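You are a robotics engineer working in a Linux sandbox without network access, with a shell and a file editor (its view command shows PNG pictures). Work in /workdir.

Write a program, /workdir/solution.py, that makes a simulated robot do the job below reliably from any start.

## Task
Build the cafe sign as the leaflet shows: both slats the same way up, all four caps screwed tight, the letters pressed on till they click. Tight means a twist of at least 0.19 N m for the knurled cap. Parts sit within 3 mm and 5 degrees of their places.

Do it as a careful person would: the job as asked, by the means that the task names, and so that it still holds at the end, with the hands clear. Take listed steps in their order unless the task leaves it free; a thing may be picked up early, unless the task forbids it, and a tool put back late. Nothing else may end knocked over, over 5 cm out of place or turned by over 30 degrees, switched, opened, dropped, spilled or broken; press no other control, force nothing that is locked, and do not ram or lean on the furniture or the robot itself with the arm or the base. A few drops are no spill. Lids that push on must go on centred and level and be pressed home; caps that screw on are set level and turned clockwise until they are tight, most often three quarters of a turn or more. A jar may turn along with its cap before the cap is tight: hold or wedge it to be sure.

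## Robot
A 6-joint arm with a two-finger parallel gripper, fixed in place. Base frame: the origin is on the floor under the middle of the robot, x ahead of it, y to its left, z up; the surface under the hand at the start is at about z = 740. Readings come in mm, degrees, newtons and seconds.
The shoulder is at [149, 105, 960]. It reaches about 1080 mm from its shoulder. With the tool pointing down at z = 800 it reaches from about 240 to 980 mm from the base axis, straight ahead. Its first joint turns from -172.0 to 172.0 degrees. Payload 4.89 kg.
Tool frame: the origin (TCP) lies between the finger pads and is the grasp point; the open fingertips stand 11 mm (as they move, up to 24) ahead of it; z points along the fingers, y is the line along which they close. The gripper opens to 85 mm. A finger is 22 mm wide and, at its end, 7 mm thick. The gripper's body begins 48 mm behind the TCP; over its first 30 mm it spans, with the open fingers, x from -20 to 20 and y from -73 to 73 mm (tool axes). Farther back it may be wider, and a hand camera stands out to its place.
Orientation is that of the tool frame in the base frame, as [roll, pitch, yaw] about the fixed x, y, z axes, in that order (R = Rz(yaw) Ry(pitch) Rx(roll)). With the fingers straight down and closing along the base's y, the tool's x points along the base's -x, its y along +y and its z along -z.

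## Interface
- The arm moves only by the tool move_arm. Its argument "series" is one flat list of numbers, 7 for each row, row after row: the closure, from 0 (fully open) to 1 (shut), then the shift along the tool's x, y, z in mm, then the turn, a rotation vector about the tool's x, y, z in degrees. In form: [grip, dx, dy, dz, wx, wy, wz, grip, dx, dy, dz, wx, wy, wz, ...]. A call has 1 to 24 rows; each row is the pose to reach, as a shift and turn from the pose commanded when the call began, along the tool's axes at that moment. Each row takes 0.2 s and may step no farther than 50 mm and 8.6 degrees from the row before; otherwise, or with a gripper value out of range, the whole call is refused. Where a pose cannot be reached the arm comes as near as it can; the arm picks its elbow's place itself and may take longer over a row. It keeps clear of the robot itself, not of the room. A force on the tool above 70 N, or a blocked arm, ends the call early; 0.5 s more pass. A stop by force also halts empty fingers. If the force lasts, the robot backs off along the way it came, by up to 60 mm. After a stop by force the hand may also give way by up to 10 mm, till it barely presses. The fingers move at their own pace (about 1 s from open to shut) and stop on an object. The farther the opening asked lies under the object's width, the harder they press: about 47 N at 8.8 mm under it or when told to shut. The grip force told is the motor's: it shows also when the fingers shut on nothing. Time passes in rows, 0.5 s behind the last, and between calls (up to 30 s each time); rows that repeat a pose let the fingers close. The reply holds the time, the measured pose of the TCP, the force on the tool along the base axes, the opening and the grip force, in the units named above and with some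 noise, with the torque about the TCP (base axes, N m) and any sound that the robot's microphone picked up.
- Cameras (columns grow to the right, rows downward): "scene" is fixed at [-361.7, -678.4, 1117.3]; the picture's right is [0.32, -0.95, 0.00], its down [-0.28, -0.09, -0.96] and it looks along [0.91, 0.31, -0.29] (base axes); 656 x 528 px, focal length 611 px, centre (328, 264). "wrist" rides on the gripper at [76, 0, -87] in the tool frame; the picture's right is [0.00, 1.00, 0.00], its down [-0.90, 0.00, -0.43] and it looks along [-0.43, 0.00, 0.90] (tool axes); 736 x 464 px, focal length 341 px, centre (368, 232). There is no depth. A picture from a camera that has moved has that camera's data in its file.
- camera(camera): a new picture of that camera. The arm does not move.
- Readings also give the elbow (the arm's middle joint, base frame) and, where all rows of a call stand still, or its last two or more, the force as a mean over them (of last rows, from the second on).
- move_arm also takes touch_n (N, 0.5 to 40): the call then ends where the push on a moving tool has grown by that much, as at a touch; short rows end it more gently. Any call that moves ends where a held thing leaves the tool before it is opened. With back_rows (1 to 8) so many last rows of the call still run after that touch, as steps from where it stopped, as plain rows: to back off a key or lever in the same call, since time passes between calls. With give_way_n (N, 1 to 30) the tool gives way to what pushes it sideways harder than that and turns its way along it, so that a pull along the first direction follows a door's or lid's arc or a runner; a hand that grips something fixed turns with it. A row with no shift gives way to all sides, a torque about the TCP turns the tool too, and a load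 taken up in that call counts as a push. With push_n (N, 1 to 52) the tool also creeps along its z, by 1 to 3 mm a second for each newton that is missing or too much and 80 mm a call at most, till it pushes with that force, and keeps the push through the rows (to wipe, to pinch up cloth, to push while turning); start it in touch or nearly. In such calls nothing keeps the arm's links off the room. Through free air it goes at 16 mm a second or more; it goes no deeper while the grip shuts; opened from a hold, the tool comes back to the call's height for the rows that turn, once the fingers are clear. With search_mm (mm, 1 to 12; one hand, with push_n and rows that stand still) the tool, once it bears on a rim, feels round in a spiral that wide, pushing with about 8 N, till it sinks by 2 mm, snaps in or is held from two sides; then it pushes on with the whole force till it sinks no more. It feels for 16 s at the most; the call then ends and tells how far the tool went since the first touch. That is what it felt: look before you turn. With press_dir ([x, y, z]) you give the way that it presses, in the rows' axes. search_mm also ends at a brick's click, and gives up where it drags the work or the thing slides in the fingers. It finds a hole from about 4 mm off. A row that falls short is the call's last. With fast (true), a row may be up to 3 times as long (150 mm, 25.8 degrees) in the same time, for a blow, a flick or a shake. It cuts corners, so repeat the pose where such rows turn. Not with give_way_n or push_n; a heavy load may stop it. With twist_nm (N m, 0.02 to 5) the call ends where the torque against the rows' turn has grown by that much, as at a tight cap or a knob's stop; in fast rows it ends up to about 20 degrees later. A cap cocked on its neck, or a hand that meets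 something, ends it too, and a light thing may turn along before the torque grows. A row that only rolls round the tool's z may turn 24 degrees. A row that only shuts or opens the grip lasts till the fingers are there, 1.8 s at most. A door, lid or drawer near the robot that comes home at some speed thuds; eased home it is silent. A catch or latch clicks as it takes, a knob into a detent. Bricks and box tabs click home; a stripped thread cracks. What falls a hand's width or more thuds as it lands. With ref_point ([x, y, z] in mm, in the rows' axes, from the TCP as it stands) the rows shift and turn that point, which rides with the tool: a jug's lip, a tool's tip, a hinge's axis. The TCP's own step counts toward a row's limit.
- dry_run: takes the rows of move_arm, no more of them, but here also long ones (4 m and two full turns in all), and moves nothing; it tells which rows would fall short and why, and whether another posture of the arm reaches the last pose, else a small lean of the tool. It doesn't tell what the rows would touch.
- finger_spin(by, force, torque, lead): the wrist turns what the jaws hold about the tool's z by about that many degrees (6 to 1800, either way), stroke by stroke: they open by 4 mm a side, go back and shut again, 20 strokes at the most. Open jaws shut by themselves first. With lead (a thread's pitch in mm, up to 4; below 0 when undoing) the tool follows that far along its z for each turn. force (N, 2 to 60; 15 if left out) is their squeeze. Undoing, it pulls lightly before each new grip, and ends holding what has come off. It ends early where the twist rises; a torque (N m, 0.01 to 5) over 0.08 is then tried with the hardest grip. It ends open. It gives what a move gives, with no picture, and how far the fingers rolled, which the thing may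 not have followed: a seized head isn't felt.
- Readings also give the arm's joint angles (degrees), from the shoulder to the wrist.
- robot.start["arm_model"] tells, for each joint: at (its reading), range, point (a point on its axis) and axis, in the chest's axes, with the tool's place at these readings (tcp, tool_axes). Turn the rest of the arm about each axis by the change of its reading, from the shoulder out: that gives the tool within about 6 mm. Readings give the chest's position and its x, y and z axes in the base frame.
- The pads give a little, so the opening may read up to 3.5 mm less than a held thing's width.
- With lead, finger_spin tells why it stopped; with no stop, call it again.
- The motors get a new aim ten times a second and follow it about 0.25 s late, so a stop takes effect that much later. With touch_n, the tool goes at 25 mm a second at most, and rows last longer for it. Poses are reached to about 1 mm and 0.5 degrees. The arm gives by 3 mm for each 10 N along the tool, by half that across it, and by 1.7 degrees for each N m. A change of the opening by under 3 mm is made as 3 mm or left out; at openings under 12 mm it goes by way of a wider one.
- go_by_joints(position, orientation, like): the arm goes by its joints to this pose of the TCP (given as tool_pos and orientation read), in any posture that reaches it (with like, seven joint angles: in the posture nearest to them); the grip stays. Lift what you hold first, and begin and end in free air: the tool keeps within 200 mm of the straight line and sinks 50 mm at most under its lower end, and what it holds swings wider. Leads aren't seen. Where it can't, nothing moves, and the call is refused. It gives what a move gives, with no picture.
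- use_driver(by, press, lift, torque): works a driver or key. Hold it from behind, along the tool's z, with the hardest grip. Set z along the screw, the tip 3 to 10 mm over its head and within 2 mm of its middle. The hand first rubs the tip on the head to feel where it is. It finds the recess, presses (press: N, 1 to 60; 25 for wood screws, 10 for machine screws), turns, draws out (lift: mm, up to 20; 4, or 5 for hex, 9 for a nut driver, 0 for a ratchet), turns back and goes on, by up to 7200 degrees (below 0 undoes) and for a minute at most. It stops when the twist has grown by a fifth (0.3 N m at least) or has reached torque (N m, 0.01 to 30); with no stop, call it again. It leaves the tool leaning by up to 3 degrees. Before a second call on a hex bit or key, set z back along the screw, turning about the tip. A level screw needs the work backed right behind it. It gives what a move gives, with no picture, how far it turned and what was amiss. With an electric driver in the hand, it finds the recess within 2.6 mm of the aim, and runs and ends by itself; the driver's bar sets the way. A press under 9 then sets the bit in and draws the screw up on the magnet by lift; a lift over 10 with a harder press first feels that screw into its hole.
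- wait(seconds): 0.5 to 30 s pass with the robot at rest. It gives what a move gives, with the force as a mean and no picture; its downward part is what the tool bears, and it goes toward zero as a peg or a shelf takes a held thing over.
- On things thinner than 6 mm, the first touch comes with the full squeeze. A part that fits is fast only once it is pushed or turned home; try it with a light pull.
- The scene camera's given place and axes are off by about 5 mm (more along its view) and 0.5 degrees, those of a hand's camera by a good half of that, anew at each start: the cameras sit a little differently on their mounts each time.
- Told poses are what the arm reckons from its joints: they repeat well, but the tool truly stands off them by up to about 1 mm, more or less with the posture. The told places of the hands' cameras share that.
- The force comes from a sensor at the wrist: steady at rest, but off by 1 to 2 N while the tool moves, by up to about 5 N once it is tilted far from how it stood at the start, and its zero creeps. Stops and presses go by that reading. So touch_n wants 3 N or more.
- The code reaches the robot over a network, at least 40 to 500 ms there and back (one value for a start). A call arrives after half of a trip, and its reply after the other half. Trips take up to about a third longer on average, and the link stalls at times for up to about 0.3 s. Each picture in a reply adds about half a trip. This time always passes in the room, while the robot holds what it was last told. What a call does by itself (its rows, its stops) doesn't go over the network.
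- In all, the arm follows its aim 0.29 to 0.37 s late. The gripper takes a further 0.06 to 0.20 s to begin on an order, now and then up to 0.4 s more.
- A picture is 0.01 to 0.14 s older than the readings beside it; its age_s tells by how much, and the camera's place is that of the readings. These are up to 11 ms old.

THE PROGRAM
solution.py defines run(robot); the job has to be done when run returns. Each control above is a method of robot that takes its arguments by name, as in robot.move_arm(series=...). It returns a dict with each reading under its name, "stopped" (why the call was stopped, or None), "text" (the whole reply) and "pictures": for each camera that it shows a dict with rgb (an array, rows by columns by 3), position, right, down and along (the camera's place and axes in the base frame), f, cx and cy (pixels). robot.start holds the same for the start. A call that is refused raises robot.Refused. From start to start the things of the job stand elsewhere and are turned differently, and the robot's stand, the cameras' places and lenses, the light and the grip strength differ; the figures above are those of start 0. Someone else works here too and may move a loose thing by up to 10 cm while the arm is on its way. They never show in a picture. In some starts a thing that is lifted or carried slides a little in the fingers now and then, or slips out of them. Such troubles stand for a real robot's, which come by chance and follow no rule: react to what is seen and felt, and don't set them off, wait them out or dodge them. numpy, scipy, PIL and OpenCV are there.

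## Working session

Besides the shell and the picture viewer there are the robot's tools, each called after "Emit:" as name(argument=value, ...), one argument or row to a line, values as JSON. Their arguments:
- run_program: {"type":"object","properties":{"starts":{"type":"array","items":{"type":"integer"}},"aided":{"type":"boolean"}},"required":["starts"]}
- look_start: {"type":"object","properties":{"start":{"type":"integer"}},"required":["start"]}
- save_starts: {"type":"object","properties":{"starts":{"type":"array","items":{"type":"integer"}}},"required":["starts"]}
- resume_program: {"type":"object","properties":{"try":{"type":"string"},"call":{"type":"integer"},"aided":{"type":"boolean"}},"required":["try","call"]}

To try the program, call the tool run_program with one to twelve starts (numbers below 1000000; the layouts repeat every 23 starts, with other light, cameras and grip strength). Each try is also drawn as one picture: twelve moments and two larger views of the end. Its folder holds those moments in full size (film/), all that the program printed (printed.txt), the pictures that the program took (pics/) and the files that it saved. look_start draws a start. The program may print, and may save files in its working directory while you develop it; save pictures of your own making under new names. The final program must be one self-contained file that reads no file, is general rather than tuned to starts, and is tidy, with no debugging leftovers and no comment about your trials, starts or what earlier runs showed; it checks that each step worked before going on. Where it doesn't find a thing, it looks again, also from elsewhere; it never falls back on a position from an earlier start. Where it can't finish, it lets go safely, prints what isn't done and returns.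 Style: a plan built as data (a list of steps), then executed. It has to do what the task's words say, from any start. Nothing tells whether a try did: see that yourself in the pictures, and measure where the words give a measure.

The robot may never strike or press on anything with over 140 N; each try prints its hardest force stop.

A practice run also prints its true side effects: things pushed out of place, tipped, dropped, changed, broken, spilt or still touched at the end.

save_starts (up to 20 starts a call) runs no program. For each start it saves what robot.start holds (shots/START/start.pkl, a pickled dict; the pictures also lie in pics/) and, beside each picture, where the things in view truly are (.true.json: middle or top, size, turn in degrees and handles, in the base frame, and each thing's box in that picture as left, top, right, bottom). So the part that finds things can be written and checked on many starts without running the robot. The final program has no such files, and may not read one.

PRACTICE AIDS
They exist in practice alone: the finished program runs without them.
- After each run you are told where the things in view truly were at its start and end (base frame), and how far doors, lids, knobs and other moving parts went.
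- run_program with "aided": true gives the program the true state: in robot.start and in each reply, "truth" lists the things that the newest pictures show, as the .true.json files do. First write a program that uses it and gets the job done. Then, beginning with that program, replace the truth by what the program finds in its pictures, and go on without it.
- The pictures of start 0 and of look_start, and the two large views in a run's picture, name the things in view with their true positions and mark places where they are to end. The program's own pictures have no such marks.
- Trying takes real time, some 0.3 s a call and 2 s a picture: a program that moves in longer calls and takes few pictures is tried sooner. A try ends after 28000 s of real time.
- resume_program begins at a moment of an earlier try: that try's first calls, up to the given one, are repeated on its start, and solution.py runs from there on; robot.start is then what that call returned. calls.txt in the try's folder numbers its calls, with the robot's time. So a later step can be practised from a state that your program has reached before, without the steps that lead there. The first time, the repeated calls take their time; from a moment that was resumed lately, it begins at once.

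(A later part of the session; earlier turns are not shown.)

Emit:
run_program(
  starts=[356,357,358,359,360,361,362,363,364,365,366,367],
)

```text
start 356: the program ran to its end; ended at 1281 s after 734 calls; force stops 0; side effects: none; picture: runs/054_start356/film.png
truly, at the start (base frame, mm): sign backboard middle [672.0, 672.0, 766.0], turned -37.0 degrees; sign spacer middle [951.0, 300.0, 750.0], turned -48.0 degrees; sign spacer middle [814.0, 275.0, 750.0], turned 0.0 degrees; sign spacer middle [474.0, 529.0, 750.0], turned 25.0 degrees; sign spacer middle [691.0, 327.0, 750.0], turned -137.0 degrees; teal arrow slat middle [380.0, 884.0, 758.0], turned 45.0 degrees; white letter slat middle [419.0, 812.0, 761.0], turned 47.0 degrees; knurled cap middle [521.0, 614.0, 748.0], turned -114.0 degrees; knurled cap middle [763.0, 379.0, 748.0], turned -1.0 degrees; knurled cap middle [874.0, 398.0, 748.0], turned -123.0 degrees; knurled cap middle [853.0, 504.0, 748.0], turned 105.0 degrees; raised f letter middle [679.0, 258.0, 747.0], turned -27.0 degrees; raised e letter middle [763.0, 212.0, 747.0], turned -122.0 degrees; raised c letter middle [618.0, 411.0, 747.0], turned -99.0 degrees; raised a letter middle [897.0, 170.0, 747.0], turned 71.0 degrees
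truly, at the end (base frame, mm): sign backboard middle [635.0, 620.0, 766.0], turned -42.0 degrees; sign spacer middle [707.0, 500.0, 768.0], turned -12.0 degrees; sign spacer middle [761.0, 558.0, 768.0], turned 82.0 degrees; sign spacer middle [507.0, 681.0, 768.0], turned -109.0 degrees; teal arrow slat middle [608.0, 590.0, 780.0], turned -42.0 degrees; white letter slat middle [662.0, 650.0, 783.0], turned -42.0 degrees; knurled cap middle [508.0, 681.0, 791.0], turned -130.0 degrees; knurled cap middle [762.0, 559.0, 791.0], turned 63.0 degrees; knurled cap middle [562.0, 740.0, 791.0], turned -144.0 degrees; knurled cap middle [708.0, 500.0, 791.0], turned 126.0 degrees; raised f letter middle [680.0, 633.0, 791.0], turned -42.0 degrees; raised e letter middle [717.0, 599.0, 791.0], turned -42.0 degrees; raised c letter middle [606.0, 700.0, 791.0], turned -42.0 degrees; raised a letter middle [643.0, 667.0, 791.0], turned -42.0 degrees
The sign is built.

start 357: the program ran to its end; ended at 1167 s after 669 calls; force stops 0; side effects: none; picture: runs/054_start357/film.png
truly, at the start (base frame, mm): sign backboard middle [455.0, 629.0, 766.0], turned -45.0 degrees; sign spacer middle [672.0, 257.0, 750.0], turned -26.0 degrees; sign spacer middle [712.0, 292.0, 750.0], turned 50.0 degrees; sign spacer middle [692.0, 191.0, 750.0], turned 155.0 degrees; sign spacer middle [726.0, 247.0, 750.0], turned 53.0 degrees; teal arrow slat middle [233.0, 867.0, 758.0], turned 47.0 degrees; white letter slat middle [328.0, 840.0, 761.0], turned 48.0 degrees; knurled cap middle [814.0, 479.0, 748.0], turned -82.0 degrees; knurled cap middle [443.0, 352.0, 748.0], turned -153.0 degrees; knurled cap middle [659.0, 696.0, 748.0], turned 30.0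 degrees; knurled cap middle [663.0, 417.0, 748.0], turned 147.0 degrees; raised f letter middle [406.0, 472.0, 747.0], turned -18.0 degrees; raised e letter middle [729.0, 590.0, 747.0], turned 93.0 degrees; raised c letter middle [709.0, 490.0, 747.0], turned 152.0 degrees; raised a letter middle [840.0, 557.0, 747.0], turned 80.0 degrees
truly, at the end (base frame, mm): sign backboard middle [454.0, 627.0, 766.0], turned -45.0 degrees; sign spacer middle [388.0, 751.0, 768.0], turned -36.0 degrees; sign spacer middle [578.0, 560.0, 768.0], turned 129.0 degrees; sign spacer middle [521.0, 503.0, 768.0], turned -170.0 degrees; sign spacer middle [331.0, 694.0, 768.0], turned 89.0 degrees; teal arrow slat middle [426.0, 600.0, 780.0], turned -45.0 degrees; white letter slat middle [483.0, 655.0, 783.0], turned -45.0 degrees; knurled cap middle [578.0, 560.0, 791.0], turned -21.0 degrees; knurled cap middle [331.0, 695.0, 791.0], turned -146.0 degrees; knurled cap middle [521.0, 503.0, 791.0], turned 39.0 degrees; knurled cap middle [387.0, 751.0, 791.0], turned 121.0 degrees; raised f letter middle [500.0, 637.0, 791.0], turned -46.0 degrees; raised e letter middle [536.0, 602.0, 791.0], turned -45.0 degrees; raised c letter middle [430.0, 708.0, 791.0], turned -45.0 degrees; raised a letter middle [465.0, 673.0, 791.0], turned -45.0 degrees
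The sign is built.

start 358: the program ran to its end; ended at 1233 s after 621 calls; force stops 0; side effects: none; picture: runs/054_start358/film.png
truly, at the start (base frame, mm): sign backboard middle [410.0, 512.0, 766.0], turned -93.0 degrees; sign spacer middle [653.0, 306.0, 750.0], turned 160.0 degrees; sign spacer middle [685.0, 357.0, 750.0], turned 10.0 degrees; sign spacer middle [504.0, 244.0, 750.0], turned 142.0 degrees; sign spacer middle [643.0, 407.0, 750.0], turned 144.0 degrees; teal arrow slat middle [340.0, 897.0, 758.0], turned 45.0 degrees; white letter slat middle [371.0, 821.0, 761.0], turned 47.0 degrees; knurled cap middle [688.0, 461.0, 748.0], turned -147.0 degrees; knurled cap middle [920.0, 199.0, 748.0], turned 106.0 degrees; knurled cap middle [573.0, 742.0, 748.0], turned -105.0 degrees; knurled cap middle [848.0, 335.0, 748.0], turned 72.0 degrees; raised f letter middle [796.0, 238.0, 747.0], turned -55.0 degrees; raised e letter middle [693.0, 588.0, 747.0], turned 39.0 degrees; raised c letter middle [647.0, 679.0, 747.0], turned 139.0 degrees; raised a letter middle [947.0, 542.0, 747.0], turned 12.0 degrees
truly, at the end (base frame, mm): sign backboard middle [409.0, 511.0, 766.0], turned -92.0 degrees; sign spacer middle [454.0, 644.0, 768.0], turned -87.0 degrees; sign spacer middle [363.0, 378.0, 768.0], turned 33.0 degrees; sign spacer middle [375.0, 648.0, 768.0], turned 143.0 degrees; sign spacer middle [444.0, 374.0, 768.0], turned 166.0 degrees; teal arrow slat middle [449.0, 509.0, 780.0], turned 88.0 degrees; white letter slat middle [368.0, 512.0, 783.0], turned 88.0 degrees; knurled cap middle [443.0, 374.0, 791.0], turned -143.0 degrees; knurled cap middle [455.0, 644.0, 791.0], turned -129.0 degrees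; knurled cap middle [363.0, 378.0, 791.0], turned -123.0 degrees; knurled cap middle [375.0, 647.0, 791.0], turned 104.0 degrees; raised f letter middle [369.0, 537.0, 791.0], turned 88.0 degrees; raised e letter middle [372.0, 587.0, 791.0], turned 88.0 degrees; raised c letter middle [365.0, 437.0, 791.0], turned 88.0 degrees; raised a letter middle [367.0, 487.0, 791.0], turned 88.0 degrees
The sign is built.

start 359: the program ran to its end; ended at 1471 s after 800 calls; force stops 0; side effects: none; picture: runs/054_start359/film.png
truly, at the start (base frame, mm): sign backboard middle [527.0, 607.0, 766.0], turned -61.0 degrees; sign spacer middle [855.0, 318.0, 750.0], turned 156.0 degrees; sign spacer middle [757.0, 195.0, 750.0], turned 162.0 degrees; sign spacer middle [699.0, 406.0, 750.0], turned 170.0 degrees; sign spacer middle [737.0, 502.0, 750.0], turned -73.0 degrees; teal arrow slat middle [281.0, 844.0, 758.0], turned 46.0 degrees; white letter slat middle [323.0, 771.0, 761.0], turned 41.0 degrees; knurled cap middle [341.0, 507.0, 748.0], turned -71.0 degrees; knurled cap middle [484.0, 289.0, 748.0], turned -153.0 degrees; knurled cap middle [806.0, 548.0, 748.0], turned -61.0 degrees; knurled cap middle [710.0, 267.0, 748.0], turned 24.0 degrees; raised f letter middle [638.0, 297.0, 747.0], turned -73.0 degrees; raised e letter middle [924.0, 442.0, 747.0], turned -157.0 degrees; raised c letter middle [432.0, 403.0, 747.0], turned -7.0 degrees; raised a letter middle [760.0, 349.0, 747.0], turned -52.0 degrees
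truly, at the end (base frame, mm): sign backboard middle [525.0, 607.0, 766.0], turned -61.0 degrees; sign spacer middle [555.0, 469.0, 768.0], turned -173.0 degrees; sign spacer middle [625.0, 508.0, 768.0], turned 51.0 degrees; teal arrow slat middle [489.0, 588.0, 780.0], turned -61.0 degrees; white letter slat middle [560.0, 626.0, 783.0], turned -61.0 degrees; knurled cap middle [495.0, 745.0, 791.0], turned -142.0 degrees; knurled cap middle [625.0, 508.0, 791.0], turned -134.0 degrees; knurled cap middle [555.0, 470.0, 791.0], turned -56.0 degrees; knurled cap middle [425.0, 707.0, 791.0], turned 35.0 degrees; raised f letter middle [572.0, 605.0, 791.0], turned -61.0 degrees; raised e letter middle [596.0, 561.0, 791.0], turned -61.0 degrees; raised c letter middle [524.0, 692.0, 791.0], turned -61.0 degrees; raised a letter middle [548.0, 648.0, 791.0], turned -61.0 degrees
Setback: stopped in row 4: the held thing left the tool; the commanded pose is now the measured one
Setback: stopped in row 9: the held thing left the tool; the commanded pose is now the measured one
The sign is built.

start 360: the program ran to its end; ended at 1181 s after 636 calls; force stops 0; side effects: none; picture: runs/054_start360/film.png
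truly, at the start (base frame, mm): sign backboard middle [433.0, 637.0, 766.0], turned -51.0 degrees; sign spacer middle [697.0, 422.0, 750.0], turned 41.0 degrees; sign spacer middle [420.0, 457.0, 750.0], turned -48.0 degrees; sign spacer middle [833.0, 348.0, 750.0], turned -157.0 degrees; sign spacer middle [268.0, 511.0, 750.0], turned -124.0 degrees; teal arrow slat middle [177.0, 884.0, 758.0], turned 45.0 degrees; white letter slat middle [254.0, 841.0, 761.0], turned 38.0 degrees; knurled cap middle [525.0, 396.0, 748.0], turned -122.0 degrees; knurled cap middle [591.0, 285.0, 748.0], turned -138.0 degrees; knurled cap middle [634.0, 152.0, 748.0], turned -161.0 degrees; knurled cap middle [643.0, 415.0, 748.0], turned 59.0 degrees; raised f letter middle [619.0, 651.0, 747.0], turned -140.0 degrees; raised e letter middle [680.0, 312.0, 747.0], turned -113.0 degrees; raised c letter middle [309.0, 303.0, 747.0], turned 40.0 degrees; raised a letter middle [740.0, 529.0, 747.0], turned 162.0 degrees
truly, at the end (base frame, mm): sign backboard middle [432.0, 637.0, 766.0], turned -52.0 degrees; sign spacer middle [548.0, 557.0, 768.0], turned 105.0 degrees; sign spacer middle [485.0, 506.0, 768.0], turned -139.0 degrees; teal arrow slat middle [401.0, 613.0, 780.0], turned -52.0 degrees; white letter slat middle [463.0, 663.0, 783.0], turned -51.0 degrees; knurled cap middle [380.0, 768.0, 791.0], turned -164.0 degrees; knurled cap middle [317.0, 718.0, 791.0], turned -132.0 degrees; knurled cap middle [485.0, 507.0, 791.0], turned -133.0 degrees; knurled cap middle [548.0, 556.0, 791.0], turned 115.0 degrees; raised f letter middle [479.0, 643.0, 791.0], turned -52.0 degrees; raised e letter middle [510.0, 604.0, 791.0], turned -51.0 degrees; raised c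 letter middle [416.0, 721.0, 791.0], turned -51.0 degrees; raised a letter middle [448.0, 682.0, 791.0], turned -52.0 degrees
The sign is built.

start 361: the program ran to its end; ended at 1244 s after 633 calls; force stops 0; side effects: none; picture: runs/054_start361/film.png
truly, at the start (base frame, mm): sign backboard middle [395.0, 541.0, 766.0], turned 124.0 degrees; sign spacer middle [611.0, 583.0, 750.0], turned -150.0 degrees; sign spacer middle [570.0, 329.0, 750.0], turned -142.0 degrees; sign spacer middle [631.0, 251.0, 750.0], turned 104.0 degrees; sign spacer middle [455.0, 175.0, 750.0], turned -69.0 degrees; teal arrow slat middle [177.0, 813.0, 758.0], turned 45.0 degrees; white letter slat middle [209.0, 740.0, 761.0], turned 46.0 degrees; knurled cap middle [583.0, 185.0, 748.0], turned -112.0 degrees; knurled cap middle [356.0, 321.0, 748.0], turned -14.0 degrees; knurled cap middle [706.0, 557.0, 748.0], turned -150.0 degrees; knurled cap middle [691.0, 236.0, 748.0], turned 77.0 degrees; raised f letter middle [536.0, 230.0, 747.0], turned 106.0 degrees; raised e letter middle [721.0, 349.0, 747.0], turned -100.0 degrees; raised c letter middle [764.0, 261.0, 747.0], turned 159.0 degrees; raised a letter middle [729.0, 457.0, 747.0], turned 82.0 degrees
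truly, at the end (base frame, mm): sign backboard middle [395.0, 541.0, 766.0], turned 124.0 degrees; sign spacer middle [504.0, 452.0, 768.0], turned 173.0 degrees; sign spacer middle [438.0, 407.0, 768.0], turned -45.0 degrees; teal arrow slat middle [361.0, 518.0, 780.0], turned -56.0 degrees; white letter slat middle [427.0, 563.0, 783.0], turned -56.0 degrees; knurled cap middle [504.0, 452.0, 791.0], turned -53.0 degrees; knurled cap middle [438.0, 407.0, 791.0], turned -19.0 degrees; knurled cap middle [285.0, 629.0, 791.0], turned -168.0 degrees; knurled cap middle [351.0, 675.0, 791.0], turned 46.0 degrees; raised f letter middle [441.0, 542.0, 791.0], turned -56.0 degrees; raised e letter middle [470.0, 501.0, 791.0], turned -55.0 degrees; raised c letter middle [385.0, 625.0, 791.0], turned -56.0 degrees; raised a letter middle [413.0, 583.0, 791.0], turned -56.0 degrees
The sign is built.

start 362: the program ran to its end; ended at 1446 s after 753 calls; force stops 0; side effects: none; picture: runs/054_start362/film.png
truly, at the start (base frame, mm): sign backboard middle [509.0, 526.0, 766.0], turned -41.0 degrees; sign spacer middle [514.0, 161.0, 750.0], turned -70.0 degrees; sign spacer middle [608.0, 123.0, 750.0], turned -119.0 degrees; sign spacer middle [687.0, 346.0, 750.0], turned 20.0 degrees; sign spacer middle [622.0, 289.0, 750.0], turned -19.0 degrees; teal arrow slat middle [315.0, 810.0, 758.0], turned 41.0 degrees; white letter slat middle [402.0, 764.0, 761.0], turned 45.0 degrees; knurled cap middle [793.0, 204.0, 748.0], turned -120.0 degrees; knurled cap middle [726.0, 314.0, 748.0], turned 158.0 degrees; knurled cap middle [548.0, 201.0, 748.0], turned 129.0 degrees; knurled cap middle [914.0, 306.0, 748.0], turned 44.0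 degrees; raised f letter middle [720.0, 524.0, 747.0], turned 6.0 degrees; raised e letter middle [804.0, 509.0, 747.0], turned 147.0 degrees; raised c letter middle [604.0, 670.0, 747.0], turned -27.0 degrees; raised a letter middle [903.0, 435.0, 747.0], turned -88.0 degrees
truly, at the end (base frame, mm): sign backboard middle [509.0, 525.0, 766.0], turned -41.0 degrees; sign spacer middle [637.0, 466.0, 768.0], turned 25.0 degrees; sign spacer middle [584.0, 406.0, 768.0], turned 48.0 degrees; teal arrow slat middle [481.0, 495.0, 780.0], turned -41.0 degrees; white letter slat middle [535.0, 555.0, 783.0], turned -41.0 degrees; knurled cap middle [434.0, 645.0, 791.0], turned -136.0 degrees; knurled cap middle [637.0, 466.0, 791.0], turned -125.0 degrees; knurled cap middle [381.0, 585.0, 791.0], turned 153.0 degrees; knurled cap middle [584.0, 406.0, 791.0], turned 88.0 degrees; raised f letter middle [554.0, 538.0, 791.0], turned -42.0 degrees; raised e letter middle [591.0, 505.0, 791.0], turned -41.0 degrees; raised c letter middle [479.0, 604.0, 791.0], turned -41.0 degrees; raised a letter middle [516.0, 571.0, 791.0], turned -42.0 degrees
Setback: the fingers did not get the cap
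Setback: stopped in row 4: the held thing left the tool; the commanded pose is now the measured one
The sign is built.

start 363: the program ran to its end; ended at 1110 s after 601 calls; force stops 0; side effects: none; picture: runs/054_start363/film.png
truly, at the start (base frame, mm): sign backboard middle [369.0, 511.0, 766.0], turned 30.0 degrees; sign spacer middle [686.0, 445.0, 750.0], turned 72.0 degrees; sign spacer middle [840.0, 588.0, 750.0], turned -76.0 degrees; sign spacer middle [627.0, 177.0, 750.0], turned -173.0 degrees; sign spacer middle [646.0, 647.0, 750.0], turned -169.0 degrees; teal arrow slat middle [247.0, 884.0, 758.0], turned 45.0 degrees; white letter slat middle [313.0, 828.0, 761.0], turned 49.0 degrees; knurled cap middle [767.0, 396.0, 748.0], turned 113.0 degrees; knurled cap middle [550.0, 376.0, 748.0], turned 113.0 degrees; knurled cap middle [649.0, 499.0, 748.0], turned 42.0 degrees; knurled cap middle [784.0, 278.0, 748.0], turned 11.0 degrees; raised f letter middle [596.0, 613.0, 747.0], turned 3.0 degrees; raised e letter middle [685.0, 241.0, 747.0], turned 53.0 degrees; raised c letter middle [699.0, 594.0, 747.0], turned 137.0 degrees; raised a letter middle [439.0, 778.0, 747.0], turned -69.0 degrees
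truly, at the end (base frame, mm): sign backboard middle [370.0, 511.0, 766.0], turned 30.0 degrees; sign spacer middle [273.0, 410.0, 768.0], turned -85.0 degrees; sign spacer middle [232.0, 479.0, 768.0], turned -176.0 degrees; teal arrow slat middle [390.0, 477.0, 780.0], turned 30.0 degrees; white letter slat middle [350.0, 546.0, 783.0], turned 30.0 degrees; knurled cap middle [272.0, 410.0, 791.0], turned 155.0 degrees; knurled cap middle [467.0, 613.0, 791.0], turned 16.0 degrees; knurled cap middle [233.0, 479.0, 791.0], turned 37.0 degrees; knurled cap middle [507.0, 544.0, 791.0], turned 72.0 degrees; raised f letter middle [372.0, 559.0, 790.0], turned 30.0 degrees; raised e letter middle [416.0, 583.0, 790.0], turned 30.0 degrees; raised c letter middle [285.0, 509.0, 791.0], turned 30.0 degrees; raised a letter middle [329.0, 534.0, 791.0], turned 30.0 degrees
The sign is built.

start 364: the program ran to its end; ended at 1416 s after 751 calls; force stops 0; side effects: none; picture: runs/054_start364/film.png
truly, at the start (base frame, mm): sign backboard middle [390.0, 511.0, 766.0], turned -132.0 degrees; sign spacer middle [696.0, 588.0, 750.0], turned 103.0 degrees; sign spacer middle [666.0, 328.0, 750.0], turned -119.0 degrees; sign spacer middle [622.0, 377.0, 750.0], turned -156.0 degrees; sign spacer middle [943.0, 566.0, 750.0], turned -127.0 degrees; teal arrow slat middle [340.0, 824.0, 758.0], turned 46.0 degrees; white letter slat middle [388.0, 747.0, 761.0], turned 42.0 degrees; knurled cap middle [810.0, 131.0, 748.0], turned 177.0 degrees; knurled cap middle [609.0, 247.0, 748.0], turned 30.0 degrees; knurled cap middle [737.0, 338.0, 748.0], turned 137.0 degrees; knurled cap middle [639.0, 424.0, 748.0], turned 30.0 degrees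; raised f letter middle [586.0, 334.0, 747.0], turned -118.0 degrees; raised e letter middle [740.0, 420.0, 747.0], turned 154.0 degrees; raised c letter middle [607.0, 700.0, 747.0], turned 11.0 degrees; raised a letter middle [789.0, 527.0, 747.0], turned 6.0 degrees
truly, at the end (base frame, mm): sign backboard middle [391.0, 511.0, 766.0], turned -132.0 degrees; sign spacer middle [329.0, 384.0, 768.0], turned -80.0 degrees; sign spacer middle [270.0, 438.0, 768.0], turned -127.0 degrees; sign spacer middle [511.0, 585.0, 768.0], turned -65.0 degrees; teal arrow slat middle [421.0, 485.0, 780.0], turned 48.0 degrees; white letter slat middle [362.0, 539.0, 783.0], turned 48.0 degrees; knurled cap middle [271.0, 438.0, 791.0], turned -163.0 degrees; knurled cap middle [452.0, 638.0, 791.0], turned 9.0 degrees; knurled cap middle [330.0, 385.0, 791.0], turned 160.0 degrees; knurled cap middle [512.0, 584.0, 791.0], turned 87.0 degrees; raised f letter middle [379.0, 557.0, 791.0], turned 47.0 degrees; raised e letter middle [413.0, 594.0, 791.0], turned 48.0 degrees; raised c letter middle [312.0, 483.0, 791.0], turned 48.0 degrees; raised a letter middle [345.0, 520.0, 791.0], turned 48.0 degrees
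Setback: the fingers did not get the spacer
The sign is built.

start 365: the program ran to its end; ended at 1409 s after 673 calls; force stops 0; side effects: none; picture: runs/054_start365/film.png
truly, at the start (base frame, mm): sign backboard middle [658.0, 464.0, 766.0], turned 136.0 degrees; sign spacer middle [660.0, 223.0, 750.0], turned -171.0 degrees; sign spacer middle [603.0, 318.0, 750.0], turned -180.0 degrees; sign spacer middle [935.0, 323.0, 750.0], turned -127.0 degrees; sign spacer middle [793.0, 506.0, 750.0], turned -100.0 degrees; teal arrow slat middle [332.0, 756.0, 758.0], turned 44.0 degrees; white letter slat middle [422.0, 712.0, 761.0], turned 42.0 degrees; knurled cap middle [866.0, 366.0, 748.0], turned 67.0 degrees; knurled cap middle [780.0, 153.0, 748.0], turned -57.0 degrees; knurled cap middle [679.0, 142.0, 748.0], turned 128.0 degrees; knurled cap middle [525.0, 268.0, 748.0], turned -108.0 degrees; raised f letter middle [856.0, 11.0, 747.0], turned -87.0 degrees; raised e letter middle [749.0, 209.0, 747.0], turned 177.0 degrees; raised c letter middle [877.0, 294.0, 747.0], turned -113.0 degrees; raised a letter middle [912.0, 123.0, 747.0], turned -59.0 degrees
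truly, at the end (base frame, mm): sign backboard middle [658.0, 465.0, 766.0], turned 136.0 degrees; sign spacer middle [783.0, 399.0, 768.0], turned -90.0 degrees; sign spacer middle [590.0, 588.0, 768.0], turned 159.0 degrees; sign spacer middle [534.0, 531.0, 768.0], turned -129.0 degrees; teal arrow slat middle [629.0, 437.0, 780.0], turned -45.0 degrees; white letter slat middle [686.0, 495.0, 783.0], turned -45.0 degrees; knurled cap middle [726.0, 342.0, 791.0], turned 72.0 degrees; knurled cap middle [782.0, 399.0, 791.0], turned 26.0 degrees; knurled cap middle [590.0, 589.0, 791.0], turned 119.0 degrees; knurled cap middle [533.0, 531.0, 791.0], turned -138.0 degrees; raised f letter middle [704.0, 477.0, 791.0], turned -45.0 degrees; raised e letter middle [740.0, 442.0, 791.0], turned -45.0 degrees; raised c letter middle [633.0, 547.0, 791.0], turned -45.0 degrees; raised a letter middle [668.0, 512.0, 791.0], turned -44.0 degrees
Setback: the fingers did not get the cap
The sign is built.

start 366: the program ran to its end; ended at 1205 s after 583 calls; force stops 0; side effects: none; picture: runs/054_start366/film.png
truly, at the start (base frame, mm): sign backboard middle [565.0, 470.0, 766.0], turned -143.0 degrees; sign spacer middle [817.0, 309.0, 750.0], turned 32.0 degrees; sign spacer middle [703.0, 40.0, 750.0], turned -116.0 degrees; sign spacer middle [593.0, 289.0, 750.0], turned -10.0 degrees; sign spacer middle [721.0, 315.0, 750.0], turned 136.0 degrees; teal arrow slat middle [359.0, 771.0, 758.0], turned 43.0 degrees; white letter slat middle [417.0, 714.0, 761.0], turned 45.0 degrees; knurled cap middle [930.0, 159.0, 748.0], turned 142.0 degrees; knurled cap middle [438.0, 284.0, 748.0], turned -77.0 degrees; knurled cap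 middle [751.0, 218.0, 748.0], turned 110.0 degrees; knurled cap middle [606.0, 61.0, 748.0], turned 45.0 degrees; raised f letter middle [883.0, 127.0, 747.0], turned -114.0 degrees; raised e letter middle [604.0, 198.0, 747.0], turned 18.0 degrees; raised c letter middle [1028.0, 380.0, 747.0], turned -159.0 degrees; raised a letter middle [842.0, 178.0, 747.0], turned -35.0 degrees
truly, at the end (base frame, mm): sign backboard middle [565.0, 470.0, 766.0], turned -143.0 degrees; sign spacer middle [649.0, 583.0, 768.0], turned 14.0 degrees; sign spacer middle [434.0, 420.0, 768.0], turned -71.0 degrees; sign spacer middle [482.0, 356.0, 768.0], turned 8.0 degrees; sign spacer middle [697.0, 519.0, 768.0], turned -153.0 degrees; teal arrow slat middle [590.0, 438.0, 780.0], turned 37.0 degrees; white letter slat middle [541.0, 501.0, 783.0], turned 37.0 degrees; knurled cap middle [434.0, 420.0, 791.0], turned 176.0 degrees; knurled cap middle [697.0, 520.0, 791.0], turned -24.0 degrees; knurled cap middle [482.0, 356.0, 791.0], turned 135.0 degrees; knurled cap middle [649.0, 583.0, 791.0], turned 39.0 degrees; raised f letter middle [561.0, 517.0, 791.0], turned 37.0 degrees; raised e letter middle [601.0, 547.0, 791.0], turned 37.0 degrees; raised c letter middle [482.0, 456.0, 791.0], turned 37.0 degrees; raised a letter middle [522.0, 486.0, 791.0], turned 37.0 degrees
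The sign is built.

start 367: the program ran to its end; ended at 1132 s after 660 calls; force stops 0; side effects: none; picture: runs/054_start367/film.png
truly, at the start (base frame, mm): sign backboard middle [467.0, 608.0, 766.0], turned -45.0 degrees; sign spacer middle [373.0, 515.0, 750.0], turned 52.0 degrees; sign spacer middle [692.0, 223.0, 750.0], turned 62.0 degrees; sign spacer middle [516.0, 726.0, 750.0], turned 162.0 degrees; sign spacer middle [644.0, 498.0, 750.0], turned 115.0 degrees; teal arrow slat middle [247.0, 884.0, 758.0], turned 45.0 degrees; white letter slat middle [301.0, 842.0, 761.0], turned 45.0 degrees; knurled cap middle [705.0, 542.0, 748.0], turned 131.0 degrees; knurled cap middle [711.0, 96.0, 748.0], turned 16.0 degrees; knurled cap middle [794.0, 414.0, 748.0], turned 150.0 degrees; knurled cap middle [709.0, 379.0, 748.0], turned 116.0 degrees; raised f letter middle [595.0, 398.0, 747.0], turned 37.0 degrees; raised e letter middle [667.0, 314.0, 747.0], turned 111.0 degrees; raised c letter middle [772.0, 586.0, 747.0], turned -18.0 degrees; raised a letter middle [600.0, 705.0, 747.0], turned -13.0 degrees
truly, at the end (base frame, mm): sign backboard middle [465.0, 607.0, 766.0], turned -46.0 degrees; sign spacer middle [341.0, 676.0, 768.0], turned 47.0 degrees; sign spacer middle [399.0, 732.0, 768.0], turned 112.0 degrees; teal arrow slat middle [435.0, 580.0, 780.0], turned -46.0 degrees; white letter slat middle [493.0, 636.0, 783.0], turned -46.0 degrees; knurled cap middle [530.0, 483.0, 791.0], turned 144.0 degrees; knurled cap middle [588.0, 539.0, 791.0], turned 98.0 degrees; knurled cap middle [399.0, 732.0, 791.0], turned 123.0 degrees; knurled cap middle [342.0, 676.0, 791.0], turned 140.0 degrees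; raised f letter middle [510.0, 618.0, 791.0], turned -46.0 degrees; raised e letter middle [545.0, 582.0, 791.0], turned -46.0 degrees; raised c letter middle [441.0, 690.0, 791.0], turned -46.0 degrees; raised a letter middle [476.0, 654.0, 791.0], turned -46.0 degrees
The sign is built.
```

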